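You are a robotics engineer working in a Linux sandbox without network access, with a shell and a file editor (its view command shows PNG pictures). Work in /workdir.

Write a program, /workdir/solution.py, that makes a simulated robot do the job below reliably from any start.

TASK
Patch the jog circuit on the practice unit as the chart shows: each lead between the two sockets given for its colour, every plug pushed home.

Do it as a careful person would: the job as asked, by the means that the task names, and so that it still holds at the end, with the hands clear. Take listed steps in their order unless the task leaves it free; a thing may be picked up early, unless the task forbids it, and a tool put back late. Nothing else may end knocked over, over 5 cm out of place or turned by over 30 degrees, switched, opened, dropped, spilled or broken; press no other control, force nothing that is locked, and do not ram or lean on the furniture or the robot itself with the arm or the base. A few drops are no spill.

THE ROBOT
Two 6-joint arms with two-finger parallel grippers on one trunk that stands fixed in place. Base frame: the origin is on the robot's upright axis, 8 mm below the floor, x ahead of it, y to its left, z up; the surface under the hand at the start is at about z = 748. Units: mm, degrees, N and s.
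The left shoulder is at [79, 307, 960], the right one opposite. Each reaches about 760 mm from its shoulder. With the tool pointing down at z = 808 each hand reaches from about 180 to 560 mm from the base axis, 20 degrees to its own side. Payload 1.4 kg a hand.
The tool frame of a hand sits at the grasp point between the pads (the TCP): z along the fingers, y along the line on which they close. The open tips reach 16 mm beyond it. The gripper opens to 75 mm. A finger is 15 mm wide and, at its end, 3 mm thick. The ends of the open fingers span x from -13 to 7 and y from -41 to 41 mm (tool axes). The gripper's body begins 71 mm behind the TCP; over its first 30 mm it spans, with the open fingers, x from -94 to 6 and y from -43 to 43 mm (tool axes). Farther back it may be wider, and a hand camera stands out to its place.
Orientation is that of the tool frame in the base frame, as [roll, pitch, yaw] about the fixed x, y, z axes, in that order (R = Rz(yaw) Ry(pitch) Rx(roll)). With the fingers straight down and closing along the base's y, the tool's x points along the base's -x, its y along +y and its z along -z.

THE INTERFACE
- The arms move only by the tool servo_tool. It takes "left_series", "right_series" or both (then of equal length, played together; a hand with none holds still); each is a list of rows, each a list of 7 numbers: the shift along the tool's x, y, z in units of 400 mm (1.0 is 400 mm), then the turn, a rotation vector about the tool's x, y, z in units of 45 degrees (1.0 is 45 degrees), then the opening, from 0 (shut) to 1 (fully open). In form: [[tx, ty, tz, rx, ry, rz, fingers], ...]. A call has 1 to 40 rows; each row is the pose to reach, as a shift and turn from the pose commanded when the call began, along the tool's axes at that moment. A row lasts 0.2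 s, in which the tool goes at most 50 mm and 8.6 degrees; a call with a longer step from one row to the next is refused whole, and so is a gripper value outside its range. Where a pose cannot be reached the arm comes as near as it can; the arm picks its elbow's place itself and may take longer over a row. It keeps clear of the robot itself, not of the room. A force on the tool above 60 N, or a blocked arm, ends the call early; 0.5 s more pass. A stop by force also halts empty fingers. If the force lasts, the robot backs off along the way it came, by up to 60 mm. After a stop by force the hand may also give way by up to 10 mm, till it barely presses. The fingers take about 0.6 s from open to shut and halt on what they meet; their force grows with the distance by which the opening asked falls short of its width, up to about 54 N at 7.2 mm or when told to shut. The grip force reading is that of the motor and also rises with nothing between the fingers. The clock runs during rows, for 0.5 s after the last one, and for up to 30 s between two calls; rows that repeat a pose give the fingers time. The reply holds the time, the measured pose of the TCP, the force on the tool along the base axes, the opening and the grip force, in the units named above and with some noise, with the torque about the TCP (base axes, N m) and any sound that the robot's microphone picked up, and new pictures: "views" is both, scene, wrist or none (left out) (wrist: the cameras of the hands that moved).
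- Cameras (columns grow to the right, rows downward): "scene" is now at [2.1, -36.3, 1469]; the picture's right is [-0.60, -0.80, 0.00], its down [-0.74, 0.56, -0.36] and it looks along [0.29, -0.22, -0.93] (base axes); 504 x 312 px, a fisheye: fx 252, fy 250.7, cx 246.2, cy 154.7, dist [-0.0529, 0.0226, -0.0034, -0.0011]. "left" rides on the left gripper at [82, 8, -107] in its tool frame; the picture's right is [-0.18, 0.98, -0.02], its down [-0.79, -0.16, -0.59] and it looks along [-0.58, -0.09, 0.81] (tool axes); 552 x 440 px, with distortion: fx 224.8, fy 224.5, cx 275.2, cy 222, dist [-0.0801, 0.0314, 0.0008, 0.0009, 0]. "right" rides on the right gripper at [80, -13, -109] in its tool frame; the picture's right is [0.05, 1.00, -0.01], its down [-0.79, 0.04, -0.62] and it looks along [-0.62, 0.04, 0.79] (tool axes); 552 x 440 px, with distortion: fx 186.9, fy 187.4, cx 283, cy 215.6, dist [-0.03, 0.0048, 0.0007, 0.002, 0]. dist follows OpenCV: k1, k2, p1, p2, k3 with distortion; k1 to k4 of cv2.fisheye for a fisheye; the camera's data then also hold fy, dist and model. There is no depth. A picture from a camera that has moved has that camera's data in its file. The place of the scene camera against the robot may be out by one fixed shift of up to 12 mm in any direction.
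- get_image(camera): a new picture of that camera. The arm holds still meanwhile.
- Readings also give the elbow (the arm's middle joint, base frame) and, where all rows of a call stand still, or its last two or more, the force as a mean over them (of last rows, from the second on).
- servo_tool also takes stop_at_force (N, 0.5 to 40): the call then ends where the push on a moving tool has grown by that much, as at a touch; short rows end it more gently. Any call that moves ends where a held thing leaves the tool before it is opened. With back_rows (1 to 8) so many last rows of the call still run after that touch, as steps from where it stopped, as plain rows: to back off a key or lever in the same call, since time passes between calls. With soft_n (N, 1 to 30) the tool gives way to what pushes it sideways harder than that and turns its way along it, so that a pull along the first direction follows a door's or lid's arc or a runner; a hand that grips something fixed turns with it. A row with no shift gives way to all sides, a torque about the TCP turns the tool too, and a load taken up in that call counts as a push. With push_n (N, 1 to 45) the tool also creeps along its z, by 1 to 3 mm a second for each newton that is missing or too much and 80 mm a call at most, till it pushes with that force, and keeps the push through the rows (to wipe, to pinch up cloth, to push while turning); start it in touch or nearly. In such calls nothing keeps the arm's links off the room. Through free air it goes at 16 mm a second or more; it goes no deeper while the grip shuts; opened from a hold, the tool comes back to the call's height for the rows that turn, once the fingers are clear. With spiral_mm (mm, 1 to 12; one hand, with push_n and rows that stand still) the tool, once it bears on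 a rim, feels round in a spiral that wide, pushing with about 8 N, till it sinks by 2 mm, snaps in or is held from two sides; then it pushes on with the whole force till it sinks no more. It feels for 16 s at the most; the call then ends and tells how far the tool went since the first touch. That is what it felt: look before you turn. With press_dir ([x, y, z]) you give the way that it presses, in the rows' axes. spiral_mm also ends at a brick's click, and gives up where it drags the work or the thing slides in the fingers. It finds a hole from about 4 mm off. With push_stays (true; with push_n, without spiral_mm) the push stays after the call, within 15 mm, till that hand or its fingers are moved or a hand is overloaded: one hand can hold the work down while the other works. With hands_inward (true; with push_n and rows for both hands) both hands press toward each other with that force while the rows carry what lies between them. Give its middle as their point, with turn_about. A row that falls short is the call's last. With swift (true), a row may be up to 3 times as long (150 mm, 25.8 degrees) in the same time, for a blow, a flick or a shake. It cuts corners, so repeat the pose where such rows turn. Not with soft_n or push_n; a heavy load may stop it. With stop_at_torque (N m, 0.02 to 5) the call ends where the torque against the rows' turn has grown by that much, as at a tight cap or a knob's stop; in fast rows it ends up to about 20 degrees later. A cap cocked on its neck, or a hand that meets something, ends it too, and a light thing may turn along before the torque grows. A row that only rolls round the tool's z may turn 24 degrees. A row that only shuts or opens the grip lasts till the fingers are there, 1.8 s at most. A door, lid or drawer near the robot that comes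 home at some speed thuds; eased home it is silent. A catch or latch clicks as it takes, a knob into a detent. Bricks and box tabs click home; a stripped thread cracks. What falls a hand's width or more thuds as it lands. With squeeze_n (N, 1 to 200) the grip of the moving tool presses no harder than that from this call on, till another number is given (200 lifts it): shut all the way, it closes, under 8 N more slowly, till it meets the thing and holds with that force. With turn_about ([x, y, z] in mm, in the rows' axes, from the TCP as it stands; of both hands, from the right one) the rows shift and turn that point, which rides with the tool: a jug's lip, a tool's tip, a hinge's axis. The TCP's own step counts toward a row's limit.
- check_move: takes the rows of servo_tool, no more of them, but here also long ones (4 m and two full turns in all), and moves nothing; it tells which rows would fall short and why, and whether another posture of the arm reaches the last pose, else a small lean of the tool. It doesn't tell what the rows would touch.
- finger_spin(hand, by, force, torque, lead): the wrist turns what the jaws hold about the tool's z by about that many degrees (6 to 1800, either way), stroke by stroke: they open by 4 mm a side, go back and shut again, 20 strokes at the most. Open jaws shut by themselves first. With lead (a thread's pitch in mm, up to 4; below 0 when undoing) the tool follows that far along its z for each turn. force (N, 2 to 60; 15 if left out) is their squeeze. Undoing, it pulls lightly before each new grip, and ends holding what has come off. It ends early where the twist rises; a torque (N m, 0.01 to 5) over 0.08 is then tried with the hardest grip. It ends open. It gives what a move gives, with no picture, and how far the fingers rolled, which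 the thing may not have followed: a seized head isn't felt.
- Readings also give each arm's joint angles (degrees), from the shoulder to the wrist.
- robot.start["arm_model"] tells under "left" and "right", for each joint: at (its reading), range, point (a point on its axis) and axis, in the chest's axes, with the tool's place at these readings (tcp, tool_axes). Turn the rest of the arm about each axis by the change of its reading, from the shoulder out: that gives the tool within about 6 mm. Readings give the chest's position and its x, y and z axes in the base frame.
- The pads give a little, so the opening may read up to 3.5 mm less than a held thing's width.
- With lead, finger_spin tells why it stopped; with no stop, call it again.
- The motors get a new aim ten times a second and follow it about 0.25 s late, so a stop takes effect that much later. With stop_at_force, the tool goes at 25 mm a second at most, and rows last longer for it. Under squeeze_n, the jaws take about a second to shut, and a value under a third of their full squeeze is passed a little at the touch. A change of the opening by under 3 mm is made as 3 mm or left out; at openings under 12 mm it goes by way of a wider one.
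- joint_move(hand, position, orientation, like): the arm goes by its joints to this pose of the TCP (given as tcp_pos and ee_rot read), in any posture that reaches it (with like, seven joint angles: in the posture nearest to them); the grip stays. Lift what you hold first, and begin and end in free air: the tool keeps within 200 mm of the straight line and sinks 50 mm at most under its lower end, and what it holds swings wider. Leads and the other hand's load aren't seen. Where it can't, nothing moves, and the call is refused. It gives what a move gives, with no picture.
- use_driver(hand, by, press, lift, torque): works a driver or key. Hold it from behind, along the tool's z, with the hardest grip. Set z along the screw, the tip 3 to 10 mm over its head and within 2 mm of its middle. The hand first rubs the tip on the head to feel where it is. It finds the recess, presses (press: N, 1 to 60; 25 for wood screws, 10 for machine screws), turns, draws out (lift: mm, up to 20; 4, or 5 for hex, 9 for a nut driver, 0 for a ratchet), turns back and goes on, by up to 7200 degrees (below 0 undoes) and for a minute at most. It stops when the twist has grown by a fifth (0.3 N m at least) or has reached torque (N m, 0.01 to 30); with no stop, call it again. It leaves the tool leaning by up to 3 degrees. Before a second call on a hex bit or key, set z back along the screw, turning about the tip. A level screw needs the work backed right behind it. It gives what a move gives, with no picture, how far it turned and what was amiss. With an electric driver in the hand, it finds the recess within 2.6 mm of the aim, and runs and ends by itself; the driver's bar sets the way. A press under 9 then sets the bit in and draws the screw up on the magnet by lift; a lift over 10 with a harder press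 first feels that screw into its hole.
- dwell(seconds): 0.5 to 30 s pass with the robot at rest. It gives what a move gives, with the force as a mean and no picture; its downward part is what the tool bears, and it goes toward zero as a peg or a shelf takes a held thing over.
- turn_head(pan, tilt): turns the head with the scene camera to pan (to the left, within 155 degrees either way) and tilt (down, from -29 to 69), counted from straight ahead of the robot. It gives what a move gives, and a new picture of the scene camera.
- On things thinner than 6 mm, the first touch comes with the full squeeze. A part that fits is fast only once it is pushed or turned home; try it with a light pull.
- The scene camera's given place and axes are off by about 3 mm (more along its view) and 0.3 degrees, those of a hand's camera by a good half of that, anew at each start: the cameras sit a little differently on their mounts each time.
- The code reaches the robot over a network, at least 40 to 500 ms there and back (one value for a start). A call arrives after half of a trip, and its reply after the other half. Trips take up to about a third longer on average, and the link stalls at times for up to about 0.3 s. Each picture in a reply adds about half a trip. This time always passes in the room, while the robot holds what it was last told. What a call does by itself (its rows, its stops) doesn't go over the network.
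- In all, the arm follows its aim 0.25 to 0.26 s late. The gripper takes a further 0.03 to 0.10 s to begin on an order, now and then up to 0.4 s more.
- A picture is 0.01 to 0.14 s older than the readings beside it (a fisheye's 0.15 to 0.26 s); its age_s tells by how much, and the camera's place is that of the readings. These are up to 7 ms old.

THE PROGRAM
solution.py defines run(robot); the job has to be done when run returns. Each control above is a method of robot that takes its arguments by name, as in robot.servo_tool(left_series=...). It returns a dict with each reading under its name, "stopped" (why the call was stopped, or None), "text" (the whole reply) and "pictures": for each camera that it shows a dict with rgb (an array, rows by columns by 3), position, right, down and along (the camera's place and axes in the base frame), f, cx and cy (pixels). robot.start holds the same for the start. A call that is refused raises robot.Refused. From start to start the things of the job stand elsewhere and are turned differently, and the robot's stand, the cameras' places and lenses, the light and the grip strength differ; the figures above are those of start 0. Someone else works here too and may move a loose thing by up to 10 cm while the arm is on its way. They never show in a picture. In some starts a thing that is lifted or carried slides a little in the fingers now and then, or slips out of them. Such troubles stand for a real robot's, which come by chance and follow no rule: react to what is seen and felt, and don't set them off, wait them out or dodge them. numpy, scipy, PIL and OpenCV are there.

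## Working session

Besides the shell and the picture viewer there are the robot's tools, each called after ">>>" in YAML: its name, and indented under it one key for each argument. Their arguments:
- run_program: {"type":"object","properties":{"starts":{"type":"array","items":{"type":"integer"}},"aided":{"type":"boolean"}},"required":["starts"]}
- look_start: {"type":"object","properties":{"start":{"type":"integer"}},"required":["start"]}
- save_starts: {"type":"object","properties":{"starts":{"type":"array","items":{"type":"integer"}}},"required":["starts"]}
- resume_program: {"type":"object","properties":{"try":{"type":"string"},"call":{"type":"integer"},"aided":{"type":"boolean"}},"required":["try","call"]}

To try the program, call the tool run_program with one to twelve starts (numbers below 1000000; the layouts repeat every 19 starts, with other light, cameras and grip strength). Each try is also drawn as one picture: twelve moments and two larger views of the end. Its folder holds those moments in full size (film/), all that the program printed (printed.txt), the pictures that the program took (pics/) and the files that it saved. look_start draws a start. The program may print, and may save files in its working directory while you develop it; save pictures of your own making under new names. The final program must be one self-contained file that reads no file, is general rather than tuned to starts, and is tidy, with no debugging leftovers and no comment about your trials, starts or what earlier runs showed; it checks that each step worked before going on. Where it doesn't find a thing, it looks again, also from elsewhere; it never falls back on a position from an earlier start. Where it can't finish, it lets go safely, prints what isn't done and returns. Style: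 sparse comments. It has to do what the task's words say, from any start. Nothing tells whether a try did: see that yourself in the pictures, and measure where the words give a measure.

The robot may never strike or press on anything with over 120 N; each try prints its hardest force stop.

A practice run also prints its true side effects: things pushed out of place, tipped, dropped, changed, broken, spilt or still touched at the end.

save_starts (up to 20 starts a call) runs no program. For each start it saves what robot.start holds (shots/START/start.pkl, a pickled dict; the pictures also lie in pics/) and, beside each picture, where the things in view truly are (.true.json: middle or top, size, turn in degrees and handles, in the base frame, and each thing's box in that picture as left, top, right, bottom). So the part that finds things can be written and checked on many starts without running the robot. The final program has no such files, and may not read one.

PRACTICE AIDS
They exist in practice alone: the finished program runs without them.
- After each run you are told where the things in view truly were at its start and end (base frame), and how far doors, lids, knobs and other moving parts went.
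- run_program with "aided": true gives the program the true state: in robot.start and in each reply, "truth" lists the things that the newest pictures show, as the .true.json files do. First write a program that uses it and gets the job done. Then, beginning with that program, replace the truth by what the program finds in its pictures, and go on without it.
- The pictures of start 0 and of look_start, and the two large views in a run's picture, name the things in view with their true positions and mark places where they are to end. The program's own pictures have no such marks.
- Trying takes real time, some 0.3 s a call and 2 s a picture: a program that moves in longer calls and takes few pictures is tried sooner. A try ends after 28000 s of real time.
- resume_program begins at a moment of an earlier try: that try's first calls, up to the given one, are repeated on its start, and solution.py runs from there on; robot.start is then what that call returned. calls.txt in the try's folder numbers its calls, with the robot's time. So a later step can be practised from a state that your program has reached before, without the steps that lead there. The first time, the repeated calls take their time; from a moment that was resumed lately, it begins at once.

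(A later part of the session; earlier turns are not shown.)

>>> run_program:
  starts: [1000,1001,1002,1003,1004,1005,1006,1007,1008,1009]

```text
start 1000: the program ran to its end; ended at 761 s after 368 calls; force stops 0; side effects: none; picture: runs/044_start1000/film.png
truly, at the start (base frame, mm): red practice plug middle [563.0, 453.0, 752.0], turned 102.0 degrees; yellow practice lead middle [414.0, 247.0, 748.0]; yellow practice plug middle [419.0, 381.0, 752.0], turned -13.0 degrees; yellow practice plug middle [467.0, 370.0, 752.0], turned -13.0 degrees; green practice lead middle [642.0, -156.0, 748.0]; green practice plug middle [512.0, -124.0, 752.0], turned -93.0 degrees; green practice plug middle [509.0, -174.0, 752.0], turned -93.0 degrees; blue practice lead middle [457.0, 122.0, 748.0]; blue practice plug middle [414.0, -5.0, 752.0], turned -8.0 degrees; blue practice plug middle [464.0, -11.0, 752.0], turned -8.0 degrees; red coil middle [212.0, -475.0, 772.0], turned 106.0 degrees; practice unit middle [579.0, 137.0, 809.0], turned -96.0 degrees; practice stop button middle [586.0, 55.0, 852.0], slid to -0.0 (shut 0.0, open 3.0); practice start button middle [577.0, -25.0, 852.0], slid to -0.0 (shut 0.0, open 3.0)
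truly, at the end (base frame, mm): red practice lead middle [417.0, 216.0, 781.0]; red practice plug middle [499.0, 85.0, 801.0], turned -97.0 degrees; yellow practice lead middle [373.0, 24.0, 766.0]; yellow practice plug middle [494.0, 45.0, 801.0], turned -96.0 degrees; yellow practice plug middle [491.0, 5.0, 801.0], turned -96.0 degrees; green practice lead middle [413.0, 114.0, 788.0]; green practice plug middle [486.0, -35.0, 801.0], turned 83.0 degrees; blue practice lead middle [465.0, 279.0, 769.0]; blue practice plug middle [513.0, 205.0, 801.0], turned 83.0 degrees; red coil middle [212.0, -475.0, 772.0], turned 106.0 degrees
truly, parts that move: practice stop button slides from 0 (shut) to 3 (open) mm: -0 at the start, -0 to -0 on the way, -0 at the end; practice start button slides from 0 (shut) to 3 (open) mm: -0 at the start, -0 to -0 on the way, -0 at the end
All eight plugs are home.

start 1001: the program ran to its end; ended at 1040 s after 373 calls; force stops 0; side effects: none; picture: runs/044_start1001/film.png
truly, at the start (base frame, mm): red practice lead middle [493.0, 229.0, 745.0]; red practice plug middle [357.0, 230.0, 749.0], turned 67.0 degrees; red practice plug middle [376.0, 276.0, 749.0], turned 67.0 degrees; yellow practice lead middle [282.0, 18.0, 746.0]; yellow practice plug middle [306.0, 150.0, 749.0], turned -21.0 degrees; yellow practice plug middle [353.0, 132.0, 749.0], turned -21.0 degrees; green practice lead middle [645.0, -309.0, 745.0]; green practice plug middle [515.0, -281.0, 749.0], turned -91.0 degrees; green practice plug middle [514.0, -331.0, 749.0], turned -91.0 degrees; blue practice lead middle [323.0, -74.0, 745.0]; blue practice plug middle [360.0, -202.0, 749.0], turned 27.0 degrees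; blue practice plug middle [404.0, -179.0, 749.0], turned 27.0 degrees; practice start button middle [574.0, -175.0, 849.0], slid to -0.0 (shut 0.0, open 3.0); practice stop button middle [561.0, -95.0, 849.0], slid to -0.0 (shut 0.0, open 3.0); practice unit middle [533.0, -18.0, 806.0], turned -81.0 degrees
truly, at the end (base frame, mm): red practice lead middle [346.0, 20.0, 779.0]; red practice plug middle [470.0, -89.0, 798.0], turned -82.0 degrees; yellow practice lead middle [361.0, -183.0, 767.0]; yellow practice plug middle [476.0, -129.0, 798.0], turned -81.0 degrees; yellow practice plug middle [482.0, -169.0, 798.0], turned -81.0 degrees; green practice lead middle [376.0, -83.0, 779.0]; green practice plug middle [444.0, 70.0, 798.0], turned 99.0 degrees; green practice plug middle [488.0, -208.0, 798.0], turned 98.0 degrees; blue practice lead middle [331.0, 53.0, 768.0]; blue practice plug middle [451.0, 30.0, 798.0], turned 99.0 degrees; blue practice plug middle [438.0, 110.0, 798.0], turned 99.0 degrees; folded blue work t-shirt middle [430.0, 497.0, 771.0], turned -83.0 degrees; folded blue work t-shirt middle [439.0, 490.0, 752.0], turned -85.0 degrees; red coil middle [182.0, -689.0, 771.0], turned -130.0 degrees
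truly, parts that move: practice start button slides from 0 (shut) to 3 (open) mm: -0 at the start, -0 to -0 on the way, -0 at the end; practice stop button slides from 0 (shut) to 3 (open) mm: -0 at the start, -0 to -0 on the way, -0 at the end
All eight plugs are home.

start 1002: the program ran to its end; ended at 1005 s after 387 calls; force stops 0; side effects: none; picture: runs/044_start1002/film.png
truly, at the start (base frame, mm): red practice lead middle [654.0, 187.0, 744.0]; red practice plug middle [522.0, 185.0, 747.0], turned 77.0 degrees; red practice plug middle [533.0, 233.0, 747.0], turned 77.0 degrees; yellow practice lead middle [444.0, 55.0, 744.0]; yellow practice plug middle [392.0, 175.0, 747.0], turned 13.0 degrees; yellow practice plug middle [441.0, 185.0, 747.0], turned 13.0 degrees; green practice plug middle [524.0, -337.0, 747.0], turned -123.0 degrees; blue practice lead middle [402.0, -132.0, 744.0]; blue practice plug middle [412.0, -262.0, 747.0], turned 15.0 degrees; blue practice plug middle [460.0, -249.0, 747.0], turned 15.0 degrees; practice start button middle [588.0, -225.0, 838.0], slid to -0.0 (shut 0.0, open 3.0); practice stop button middle [581.0, -153.0, 838.0], slid to -0.0 (shut 0.0, open 3.0); practice unit middle [560.0, -81.0, 799.0], turned -85.0 degrees; folded blue work t-shirt middle [580.0, 456.0, 770.0], turned -89.0 degrees; folded blue work t-shirt middle [588.0, 448.0, 750.0], turned -92.0 degrees
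truly, at the end (base frame, mm): red practice lead middle [395.0, -41.0, 768.0]; red practice plug middle [499.0, -142.0, 791.0], turned -85.0 degrees; red practice plug middle [478.0, 75.0, 791.0], turned -84.0 degrees; yellow practice lead middle [390.0, -198.0, 756.0]; yellow practice plug middle [502.0, -179.0, 791.0], turned -84.0 degrees; yellow practice plug middle [504.0, -215.0, 791.0], turned 95.0 degrees; green practice lead middle [401.0, -134.0, 776.0]; green practice plug middle [485.0, 3.0, 791.0], turned 96.0 degrees; green practice plug middle [509.0, -251.0, 791.0], turned 95.0 degrees; blue practice lead middle [385.0, -42.0, 759.0]; blue practice plug middle [487.0, -33.0, 791.0], turned 95.0 degrees; blue practice plug middle [480.0, 39.0, 791.0], turned 96.0 degrees; red coil middle [194.0, -732.0, 768.0], turned -167.0 degrees; folded blue work t-shirt middle [580.0, 456.0, 770.0], turned -89.0 degrees; folded blue work t-shirt middle [588.0, 448.0, 750.0], turned -92.0 degrees
truly, parts that move: practice start button slides from 0 (shut) to 3 (open) mm: -0 at the start, -0 to -0 on the way, -0 at the end; practice stop button slides from 0 (shut) to 3 (open) mm: -0 at the start, -0 to -0 on the way, -0 at the end
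All eight plugs are home.

start 1003: the program ran to its end; ended at 1003 s after 415 calls; force stops 0; side effects: none; picture: runs/044_start1003/film.png
truly, at the start (base frame, mm): red practice lead middle [691.0, 115.0, 744.0]; red practice plug middle [557.0, 122.0, 748.0], turned 76.0 degrees; red practice plug middle [569.0, 171.0, 748.0], turned 76.0 degrees; yellow practice lead middle [371.0, -16.0, 746.0]; yellow practice plug middle [383.0, 117.0, 748.0], turned -16.0 degrees; yellow practice plug middle [431.0, 103.0, 748.0], turned -16.0 degrees; green practice lead middle [525.0, -435.0, 744.0]; green practice plug middle [395.0, -403.0, 748.0], turned -93.0 degrees; green practice plug middle [392.0, -452.0, 748.0], turned -93.0 degrees; blue practice lead middle [380.0, -168.0, 745.0]; blue practice plug middle [339.0, -295.0, 748.0], turned -7.0 degrees; blue practice plug middle [389.0, -303.0, 748.0], turned -7.0 degrees; practice stop button middle [560.0, -231.0, 850.0], slid to -0.0 (shut 0.0, open 3.0); practice start button middle [566.0, -312.0, 850.0], slid to -0.0 (shut 0.0, open 3.0); practice unit middle [538.0, -151.0, 806.0], turned -86.0 degrees; folded blue work t-shirt middle [572.0, 391.0, 770.0], turned -93.0 degrees
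truly, at the end (base frame, mm): red practice lead middle [369.0, -101.0, 773.0]; red practice plug middle [468.0, -217.0, 797.0], turned -87.0 degrees; yellow practice lead middle [373.0, -228.0, 768.0]; yellow practice plug middle [469.0, -258.0, 797.0], turned -86.0 degrees; yellow practice plug middle [473.0, -298.0, 797.0], turned 93.0 degrees; green practice lead middle [375.0, -201.0, 778.0]; green practice plug middle [456.0, -54.0, 797.0], turned 94.0 degrees; green practice plug middle [476.0, -339.0, 797.0], turned 94.0 degrees; blue practice lead middle [367.0, -93.0, 766.0]; blue practice plug middle [459.0, -95.0, 797.0], turned 94.0 degrees; blue practice plug middle [454.0, -14.0, 797.0], turned 95.0 degrees; red coil middle [140.0, -736.0, 767.0], turned 133.0 degrees; practice start button middle [566.0, -312.0, 850.0], slid to -0.0 (shut 0.0, open 3.0); folded blue work t-shirt middle [572.0, 391.0, 770.0], turned -93.0 degrees; folded blue work t-shirt middle [580.0, 382.0, 751.0], turned -95.0 degrees; practice stop button middle [560.0, -231.0, 850.0], slid to -0.0 (shut 0.0, open 3.0)
truly, parts that move: practice stop button slides from 0 (shut) to 3 (open) mm: -0 at the start, -0 to -0 on the way, -0 at the end; practice start button slides from 0 (shut) to 3 (open) mm: -0 at the start, -0 to -0 on the way, -0 at the end
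All eight plugs are home.

start 1004: the program ran to its end; ended at 1473 s after 623 calls; force stops 0; side effects: none; picture: runs/044_start1004/film.png
truly, at the start (base frame, mm): red practice lead middle [253.0, 672.0, 749.0]; red practice plug middle [243.0, 545.0, 753.0], turned 170.0 degrees; red practice plug middle [194.0, 554.0, 753.0], turned 170.0 degrees; yellow practice lead middle [316.0, 258.0, 749.0]; yellow practice plug middle [204.0, 328.0, 753.0], turned 49.0 degrees; yellow practice plug middle [240.0, 363.0, 753.0], turned 41.0 degrees; green practice lead middle [646.0, 261.0, 749.0]; green practice plug middle [545.0, 174.0, 753.0], turned -17.0 degrees; green practice plug middle [593.0, 160.0, 753.0], turned -17.0 degrees; blue practice lead middle [382.0, 279.0, 750.0]; blue practice plug middle [425.0, 159.0, 753.0], turned 30.0 degrees; blue practice plug middle [467.0, 179.0, 753.0], turned 30.0 degrees; red coil middle [610.0, -386.0, 773.0], turned -146.0 degrees; practice unit middle [421.0, 407.0, 804.0], turned -33.0 degrees; practice start button middle [550.0, 340.0, 843.0], slid to -0.0 (shut 0.0, open 3.0); wiring chart middle [594.0, 529.0, 882.0], turned -40.0 degrees
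truly, at the end (base frame, mm): red practice lead middle [272.0, 293.0, 771.0]; red practice plug middle [247.0, 439.0, 796.0], turned -32.0 degrees; red practice plug middle [431.0, 321.0, 796.0], turned -33.0 degrees; yellow practice lead middle [409.0, 190.0, 771.0]; yellow practice plug middle [492.0, 282.0, 796.0], turned -33.0 degrees; yellow practice plug middle [461.0, 301.0, 796.0], turned -33.0 degrees; green practice lead middle [357.0, 241.0, 774.0]; green practice plug middle [523.0, 262.0, 796.0], turned 147.0 degrees; green practice plug middle [308.0, 399.0, 796.0], turned 147.0 degrees; blue practice lead middle [296.0, 367.0, 771.0]; blue practice plug middle [339.0, 380.0, 796.0], turned 147.0 degrees; blue practice plug middle [278.0, 419.0, 797.0], turned 147.0 degrees; practice unit middle [421.0, 406.0, 804.0], turned -33.0 degrees; practice stop button middle [490.0, 379.0, 843.0], slid to -0.0 (shut 0.0, open 3.0); practice start button middle [551.0, 340.0, 843.0], slid to -0.0 (shut 0.0, open 3.0); wiring chart middle [594.0, 529.0, 882.0], turned -40.0 degrees
truly, parts that move: practice start button slides from 0 (shut) to 3 (open) mm: -0 at the start, -0 to -0 on the way, -0 at the end; practice stop button slides from 0 (shut) to 3 (open) mm: -0 at the start, -0 to -0 on the way, -0 at the end
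All eight plugs are home.

start 1005: the program ran to its end; ended at 909 s after 427 calls; force stops 0; side effects: none; picture: runs/044_start1005/film.png
truly, at the start (base frame, mm): red practice lead middle [593.0, 372.0, 739.0]; red practice plug middle [465.0, 348.0, 743.0], turned 90.0 degrees; red practice plug middle [466.0, 398.0, 743.0], turned 90.0 degrees; yellow practice lead middle [366.0, 196.0, 739.0]; yellow practice plug middle [339.0, 324.0, 743.0], turned 1.0 degrees; yellow practice plug middle [389.0, 324.0, 743.0], turned 1.0 degrees; green practice lead middle [586.0, -142.0, 739.0]; green practice plug middle [458.0, -173.0, 743.0], turned -62.0 degrees; green practice plug middle [482.0, -217.0, 743.0], turned -62.0 degrees; blue practice lead middle [354.0, 11.0, 739.0]; blue practice plug middle [378.0, -117.0, 743.0], turned 21.0 degrees; blue practice plug middle [424.0, -99.0, 743.0], turned 21.0 degrees; red coil middle [215.0, -602.0, 761.0], turned -169.0 degrees; practice unit middle [524.0, 78.0, 794.0], turned -78.0 degrees; practice stop button middle [553.0, 10.0, 833.0], slid to -0.0 (shut 0.0, open 3.0); practice start button middle [568.0, -62.0, 833.0], slid to -0.0 (shut 0.0, open 3.0)
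truly, at the end (base frame, mm): red practice lead middle [352.0, 98.0, 768.0]; red practice plug middle [470.0, 11.0, 787.0], turned -79.0 degrees; red practice plug middle [425.0, 225.0, 787.0], turned -78.0 degrees; yellow practice lead middle [366.0, -57.0, 756.0]; yellow practice plug middle [477.0, -25.0, 787.0], turned -78.0 degrees; yellow practice plug middle [485.0, -60.0, 787.0], turned 101.0 degrees; green practice lead middle [375.0, 8.0, 773.0]; green practice plug middle [440.0, 154.0, 787.0], turned 102.0 degrees; green practice plug middle [492.0, -96.0, 787.0], turned 101.0 degrees; blue practice lead middle [337.0, 120.0, 748.0]; blue practice plug middle [448.0, 118.0, 787.0], turned 101.0 degrees; blue practice plug middle [432.0, 189.0, 787.0], turned 102.0 degrees; red coil middle [215.0, -602.0, 761.0], turned -169.0 degrees; folded blue work t-shirt middle [531.0, 623.0, 766.0], turned -88.0 degrees; folded blue work t-shirt middle [539.0, 614.0, 746.0], turned -91.0 degrees
truly, parts that move: practice stop button slides from 0 (shut) to 3 (open) mm: -0 at the start, -0 to -0 on the way, -0 at the end; practice start button slides from 0 (shut) to 3 (open) mm: -0 at the start, -0 to -0 on the way, -0 at the end
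All eight plugs are home.

start 1006: the program ran to its end; ended at 954 s after 381 calls; force stops 0; side effects: none; picture: runs/044_start1006/film.png
truly, at the start (base frame, mm): red practice lead middle [656.0, -237.0, 739.0]; red practice plug middle [574.0, -134.0, 742.0], turned 28.0 degrees; red practice plug middle [619.0, -111.0, 742.0], turned 28.0 degrees; yellow practice lead middle [312.0, -160.0, 726.0]; yellow practice plug middle [435.0, -114.0, 742.0], turned -83.0 degrees; yellow practice plug middle [440.0, -163.0, 742.0], turned -84.0 degrees; green practice lead middle [307.0, -601.0, 739.0]; green practice plug middle [215.0, -503.0, 742.0], turned -113.0 degrees; green practice plug middle [195.0, -549.0, 742.0], turned -113.0 degrees; blue practice lead middle [262.0, -280.0, 739.0]; blue practice plug middle [181.0, -384.0, 742.0], turned -27.0 degrees; blue practice plug middle [226.0, -407.0, 742.0], turned -27.0 degrees; practice stop button middle [404.0, -469.0, 837.0], slid to -0.0 (shut 0.0, open 3.0); practice start button middle [356.0, -528.0, 837.0], slid to -0.0 (shut 0.0, open 3.0); practice unit middle [440.0, -400.0, 796.0], turned -129.0 degrees; wiring chart middle [580.0, -551.0, 866.0], turned -134.0 degrees
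truly, at the end (base frame, mm): red practice lead middle [343.0, -241.0, 770.0]; red practice plug middle [350.0, -400.0, 788.0], turned -130.0 degrees; red practice plug middle [493.0, -223.0, 788.0], turned -128.0 degrees; yellow practice lead middle [216.0, -371.0, 760.0]; yellow practice plug middle [326.0, -430.0, 788.0], turned -129.0 degrees; yellow practice plug middle [301.0, -459.0, 788.0], turned -129.0 degrees; green practice lead middle [280.0, -318.0, 773.0]; green practice plug middle [278.0, -489.0, 788.0], turned 51.0 degrees; green practice plug middle [445.0, -283.0, 788.0], turned 51.0 degrees; blue practice lead middle [353.0, -209.0, 759.0]; blue practice plug middle [469.0, -253.0, 788.0], turned 51.0 degrees; blue practice plug middle [421.0, -312.0, 788.0], turned 51.0 degrees; practice start button middle [356.0, -528.0, 837.0], slid to -0.0 (shut 0.0, open 3.0); practice stop button middle [404.0, -469.0, 837.0], slid to -0.0 (shut 0.0, open 3.0); practice unit middle [440.0, -400.0, 796.0], turned -129.0 degrees; wiring chart middle [580.0, -551.0, 866.0], turned -134.0 degrees
truly, parts that move: practice stop button slides from 0 (shut) to 3 (open) mm: -0 at the start, -0 to -0 on the way, -0 at the end; practice start button slides from 0 (shut) to 3 (open) mm: -0 at the start, -0 to -0 on the way, -0 at the end
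All eight plugs are home.

start 1007: the program ran to its end; ended at 1154 s after 494 calls; force stops 0; side effects: none; picture: runs/044_start1007/film.png
truly, at the start (base frame, mm): red practice lead middle [665.0, 104.0, 750.0]; red practice plug middle [533.0, 101.0, 754.0], turned 80.0 degrees; red practice plug middle [541.0, 151.0, 754.0], turned 80.0 degrees; yellow practice lead middle [369.0, -19.0, 750.0]; yellow practice plug middle [364.0, 114.0, 754.0], turned -9.0 degrees; yellow practice plug middle [413.0, 107.0, 754.0], turned -9.0 degrees; green practice plug middle [537.0, -404.0, 754.0], turned -119.0 degrees; blue practice lead middle [370.0, -211.0, 750.0]; blue practice plug middle [363.0, -343.0, 754.0], turned 8.0 degrees; blue practice plug middle [412.0, -337.0, 754.0], turned 8.0 degrees; practice start button middle [531.0, -301.0, 852.0], slid to -0.0 (shut 0.0, open 3.0); practice stop button middle [533.0, -222.0, 852.0], slid to -0.0 (shut 0.0, open 3.0); folded blue work t-shirt middle [560.0, 385.0, 776.0], turned -91.0 degrees; practice unit middle [520.0, -142.0, 810.0], turned -92.0 degrees; folded blue work t-shirt middle [567.0, 376.0, 757.0], turned -94.0 degrees
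truly, at the end (base frame, mm): red practice lead middle [348.0, -80.0, 780.0]; red practice plug middle [445.0, -200.0, 802.0], turned -92.0 degrees; yellow practice lead middle [330.0, -262.0, 758.0]; yellow practice plug middle [444.0, -239.0, 802.0], turned -91.0 degrees; yellow practice plug middle [443.0, -279.0, 802.0], turned -92.0 degrees; green practice lead middle [353.0, -176.0, 784.0]; green practice plug middle [442.0, -318.0, 802.0], turned 88.0 degrees; blue practice lead middle [368.0, -98.0, 785.0]; blue practice plug middle [448.0, -81.0, 802.0], turned 88.0 degrees; blue practice plug middle [450.0, -2.0, 802.0], turned 89.0 degrees; red coil middle [153.0, -747.0, 774.0], turned 126.0 degrees; practice start button middle [531.0, -301.0, 852.0], slid to -0.0 (shut 0.0, open 3.0); folded blue work t-shirt middle [560.0, 385.0, 776.0], turned -91.0 degrees; folded blue work t-shirt middle [567.0, 376.0, 757.0], turned -94.0 degrees; practice stop button middle [533.0, -222.0, 852.0], slid to -0.0 (shut 0.0, open 3.0)
truly, parts that move: practice start button slides from 0 (shut) to 3 (open) mm: -0 at the start, -0 to -0 on the way, -0 at the end; practice stop button slides from 0 (shut) to 3 (open) mm: -0 at the start, -0 to -0 on the way, -0 at the end
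All eight plugs are home.

start 1008: the program ran to its end; ended at 1096 s after 527 calls; force stops 0; side effects: none; picture: runs/044_start1008/film.png
truly, at the start (base frame, mm): red practice lead middle [628.0, 266.0, 752.0]; red practice plug middle [510.0, 289.0, 755.0], turned 76.0 degrees; yellow practice lead middle [352.0, 163.0, 752.0]; yellow practice plug middle [326.0, 290.0, 755.0], turned 1.0 degrees; yellow practice plug middle [376.0, 291.0, 755.0], turned 1.0 degrees; green practice lead middle [580.0, -211.0, 752.0]; green practice plug middle [451.0, -197.0, 755.0], turned -85.0 degrees; green practice plug middle [456.0, -246.0, 755.0], turned -85.0 degrees; blue practice lead middle [327.0, -30.0, 744.0]; blue practice plug middle [370.0, -152.0, 755.0], turned 32.0 degrees; blue practice plug middle [412.0, -125.0, 755.0], turned 33.0 degrees; practice start button middle [525.0, -121.0, 844.0], slid to -0.0 (shut 0.0, open 3.0); practice stop button middle [524.0, -50.0, 844.0], slid to -0.0 (shut 0.0, open 3.0); practice unit middle [509.0, 21.0, 806.0], turned -89.0 degrees
truly, at the end (base frame, mm): red practice lead middle [346.0, 77.0, 779.0]; red practice plug middle [443.0, -33.0, 798.0], turned -90.0 degrees; yellow practice lead middle [339.0, -85.0, 751.0]; yellow practice plug middle [444.0, -69.0, 798.0], turned -89.0 degrees; yellow practice plug middle [444.0, -104.0, 798.0], turned 90.0 degrees; green practice lead middle [349.0, -17.0, 782.0]; green practice plug middle [445.0, -140.0, 798.0], turned 90.0 degrees; blue practice lead middle [340.0, 78.0, 765.0]; blue practice plug middle [443.0, 74.0, 798.0], turned 91.0 degrees; red coil middle [313.0, -637.0, 774.0], turned 135.0 degrees; folded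 blue work t-shirt middle [483.0, 573.0, 778.0], turned -83.0 degrees; folded blue work t-shirt middle [491.0, 565.0, 759.0], turned -86.0 degrees
truly, parts that move: practice start button slides from 0 (shut) to 3 (open) mm: -0 at the start, -0 to -0 on the way, -0 at the end; practice stop button slides from 0 (shut) to 3 (open) mm: -0 at the start, -0 to -0 on the way, -0 at the end
All eight plugs are home.

start 1009: the program ran to its end; ended at 937 s after 406 calls; force stops 0; side effects: none; picture: runs/044_start1009/film.png
truly, at the start (base frame, mm): red practice lead middle [641.0, 255.0, 751.0]; red practice plug middle [512.0, 230.0, 754.0], turned 114.0 degrees; yellow practice lead middle [449.0, 77.0, 751.0]; yellow practice plug middle [411.0, 193.0, 754.0], turned 20.0 degrees; yellow practice plug middle [458.0, 210.0, 754.0], turned 20.0 degrees; green practice lead middle [596.0, -389.0, 751.0]; green practice plug middle [482.0, -325.0, 754.0], turned -108.0 degrees; green practice plug middle [466.0, -373.0, 754.0], turned -108.0 degrees; blue practice lead middle [418.0, -169.0, 751.0]; blue practice plug middle [374.0, -292.0, 754.0], turned -9.0 degrees; blue practice plug middle [423.0, -299.0, 754.0], turned -9.0 degrees; red coil middle [150.0, -732.0, 775.0], turned -178.0 degrees; practice unit middle [526.0, -88.0, 806.0], turned -92.0 degrees
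truly, at the end (base frame, mm): red practice lead middle [368.0, -28.0, 775.0]; red practice plug middle [456.0, -140.0, 798.0], turned -93.0 degrees; red practice plug middle [465.0, 78.0, 798.0], turned -92.0 degrees; yellow practice lead middle [346.0, -182.0, 754.0]; yellow practice plug middle [455.0, -176.0, 798.0], turned -92.0 degrees; yellow practice plug middle [453.0, -212.0, 798.0], turned 87.0 degrees; green practice lead middle [361.0, -117.0, 782.0]; green practice plug middle [462.0, 6.0, 798.0], turned 87.0 degrees; green practice plug middle [453.0, -249.0, 798.0], turned 87.0 degrees; blue practice lead middle [427.0, -16.0, 773.0]; blue practice plug middle [461.0, -31.0, 798.0], turned 88.0 degrees; blue practice plug middle [464.0, 42.0, 798.0], turned 88.0 degrees; red coil middle [150.0, -732.0, 775.0], turned -178.0 degrees; folded blue work t-shirt middle [588.0, 462.0, 777.0], turned -92.0 degrees; practice start button middle [534.0, -234.0, 845.0], slid to -0.0 (shut 0.0, open 3.0); folded blue work t-shirt middle [595.0, 453.0, 757.0], turned -95.0 degrees
truly, parts that move: practice stop button slides from 0 (shut) to 3 (open) mm: -0 at the start, -0 to -0 on the way, -0 at the end; practice start button slides from 0 (shut) to 3 (open) mm: -0 at the start, -0 to -0 on the way, -0 at the end
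All eight plugs are home.
```

```bash
cd /workdir && ls runs/044_start1000 runs/044_start1000/film; ls runs/044_start1000/pics | tail -8; cat runs/044_start1000/printed.txt | cut -c1-200; tail -5 runs/044_start1000/calls.txt | cut -c1-250; cat mm.py
```

```text
runs/044_start1000:
calls.txt
film
film.png
pics
printed.txt
solution.py

runs/044_start1000/film:
00_0s.png
01_26s.png
02_54s.png
03_101s.png
04_128s.png
05_181s.png
06_229s.png
07_328s.png
08_407s.png
09_558s.png
10_658s.png
11_761s.png
413_left.json
413_left.png
414_left.json
414_left.png
415_left.json
415_left.png
416_left.json
416_left.png
All eight plugs are home.
364 748.4 s servo_tool
365 750.4 s servo_tool
366 753.0 s servo_tool
367 755.0 s servo_tool
368 760.6 s servo_tool
from lg import *
import sys
cols=int(sys.argv[1]); ims=[]
for a in sys.argv[2:]:
    if '/' in a: log=load(a); continue
    i=int(a)
    while not log[i][2]['pictures']: i-=1
    cam=list(log[i][2]['pictures'])[0]; im=pic(log,i,cam)['rgb']
    if cam!='scene': im=im[::-1,::-1].copy()
    cv2.putText(im,f'{i} {cam[0]}',(5,25),0,0.9,(255,0,255),2); ims.append(im)
if cols>3: ims=[cv2.resize(i,None,fx=3/cols,fy=3/cols,interpolation=cv2.INTER_AREA) for i in ims]
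save('/workdir/v/m.png',ims,cols)
```

View /workdir/runs/044_start1000/film.png

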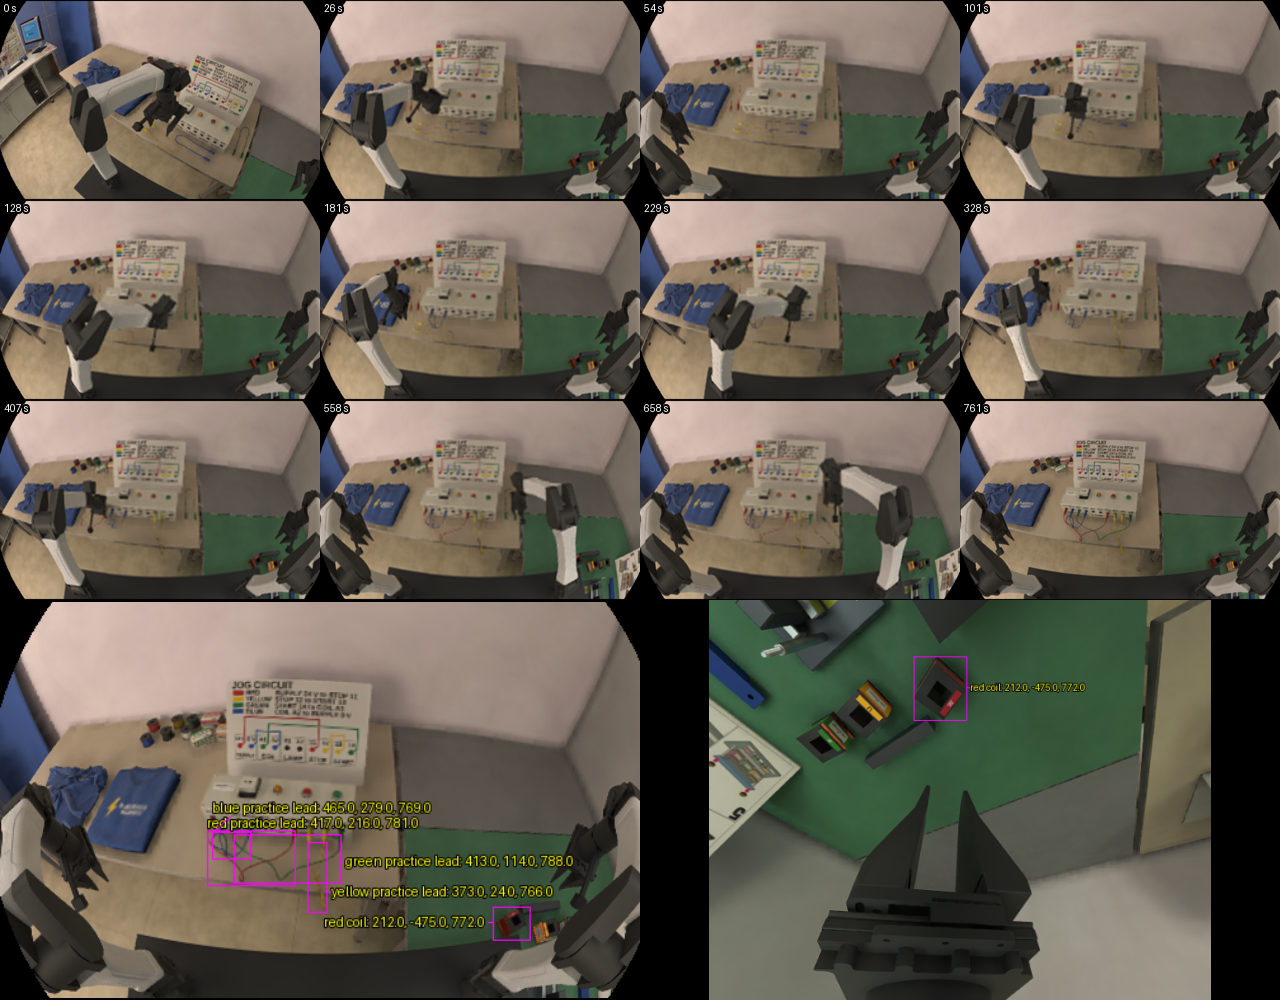

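```bash
cd /workdir && cat > ends.py <<'E'
import sys,glob,cv2,numpy as np,os
run=int(sys.argv[1]); N=int(sys.argv[2]); rows=[]
for st in sys.argv[3:]:
    fs=sorted(glob.glob(f'runs/{run:03d}_start{st}/pics/*.png'),key=lambda f:int(os.path.basename(f).split('_')[0]))
    fs=[f for f in fs if 'scene' not in f][-N:]
    ims=[]
    for f in fs:
        im=cv2.imread(f)[::-1,::-1].copy()
        im=im[170:420,100:450]
        im=cv2.resize(im,None,fx=1.1,fy=1.1,interpolation=cv2.INTER_CUBIC)
        cv2.putText(im,f'{st} {os.path.basename(f)[:-4]}',(5,15),0,0.5,(255,0,255),1); ims.append(im)
    rows.append(np.hstack(ims))
cv2.imwrite('v/m.png',np.vstack(rows))
E
python3 ends.py 44 4 1000 1001 1002 1003 1004
```

```text
(no output)
```

View /workdir/v/m.png

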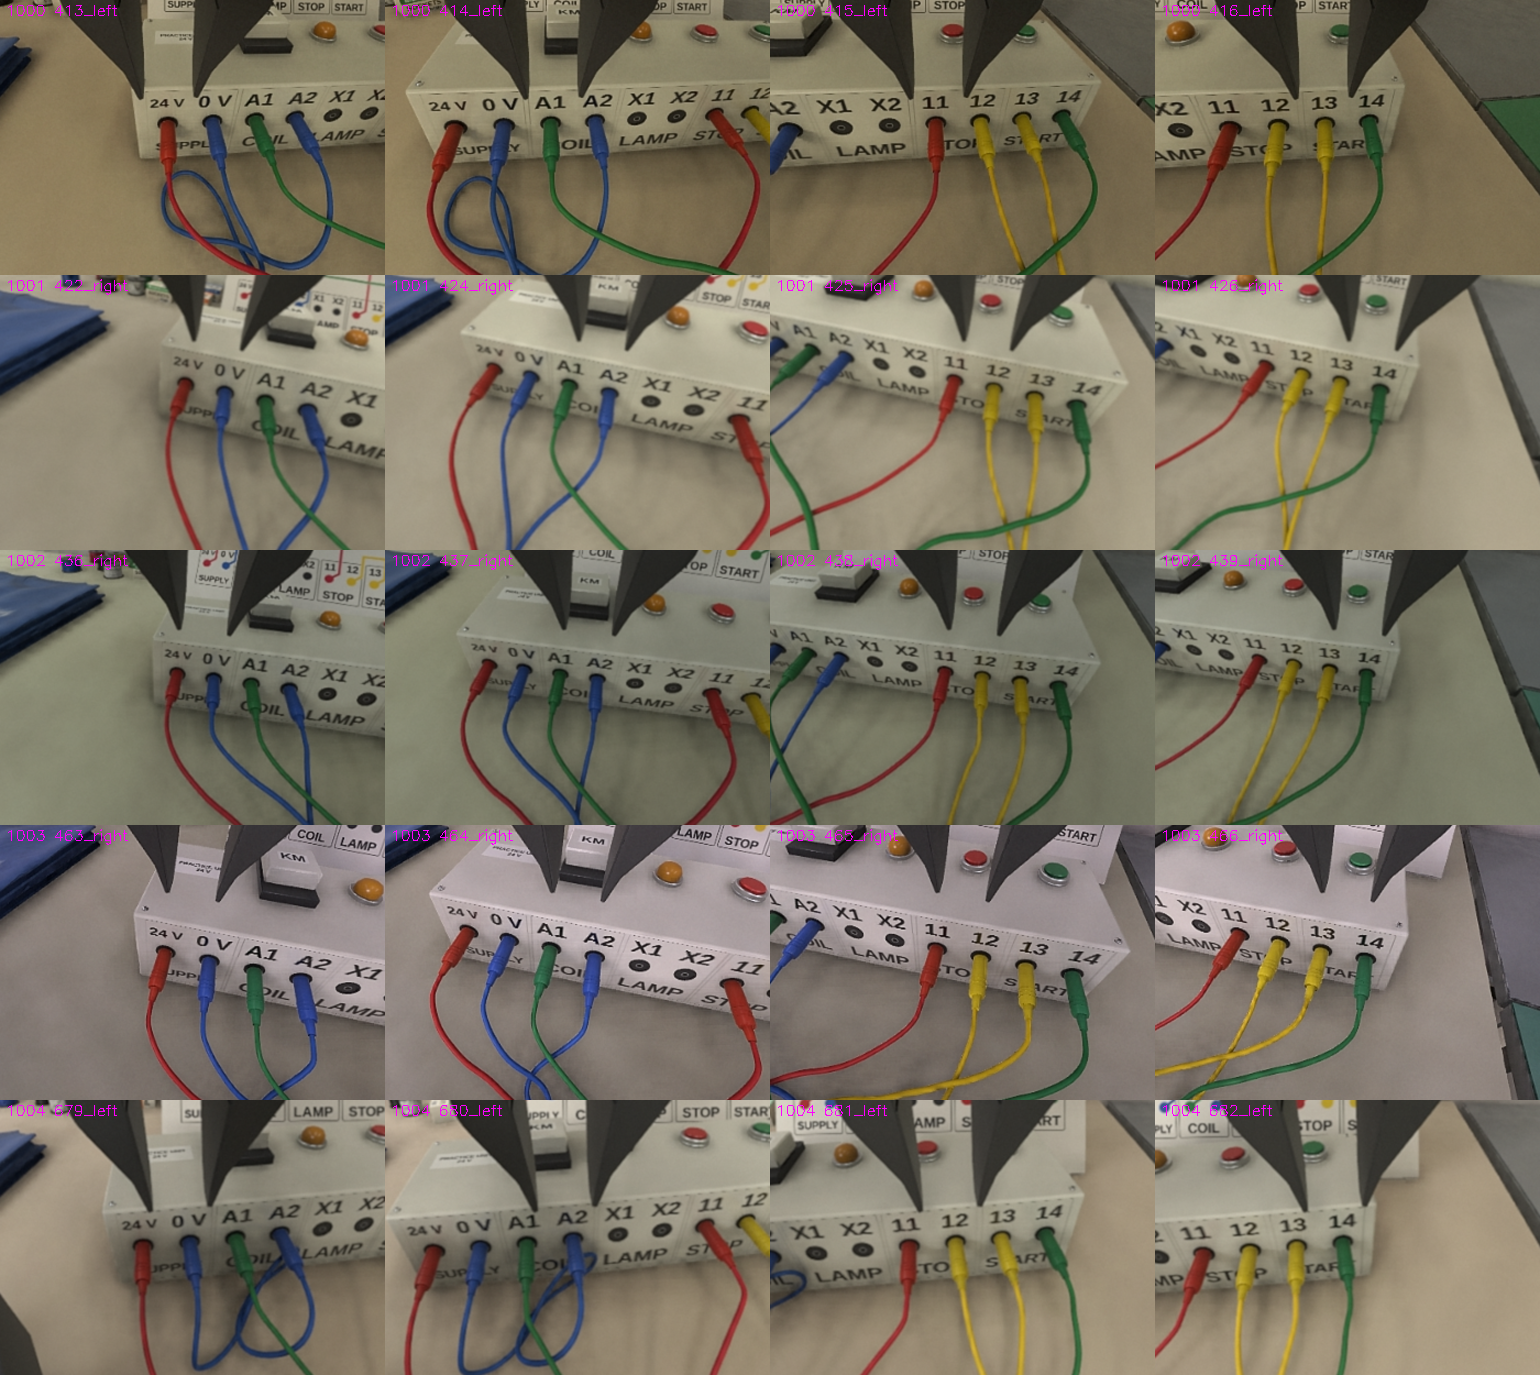

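```bash
cd /workdir && python3 ends.py 44 4 1005 1006 1007 1008 1009
```

```text
(no output)
```

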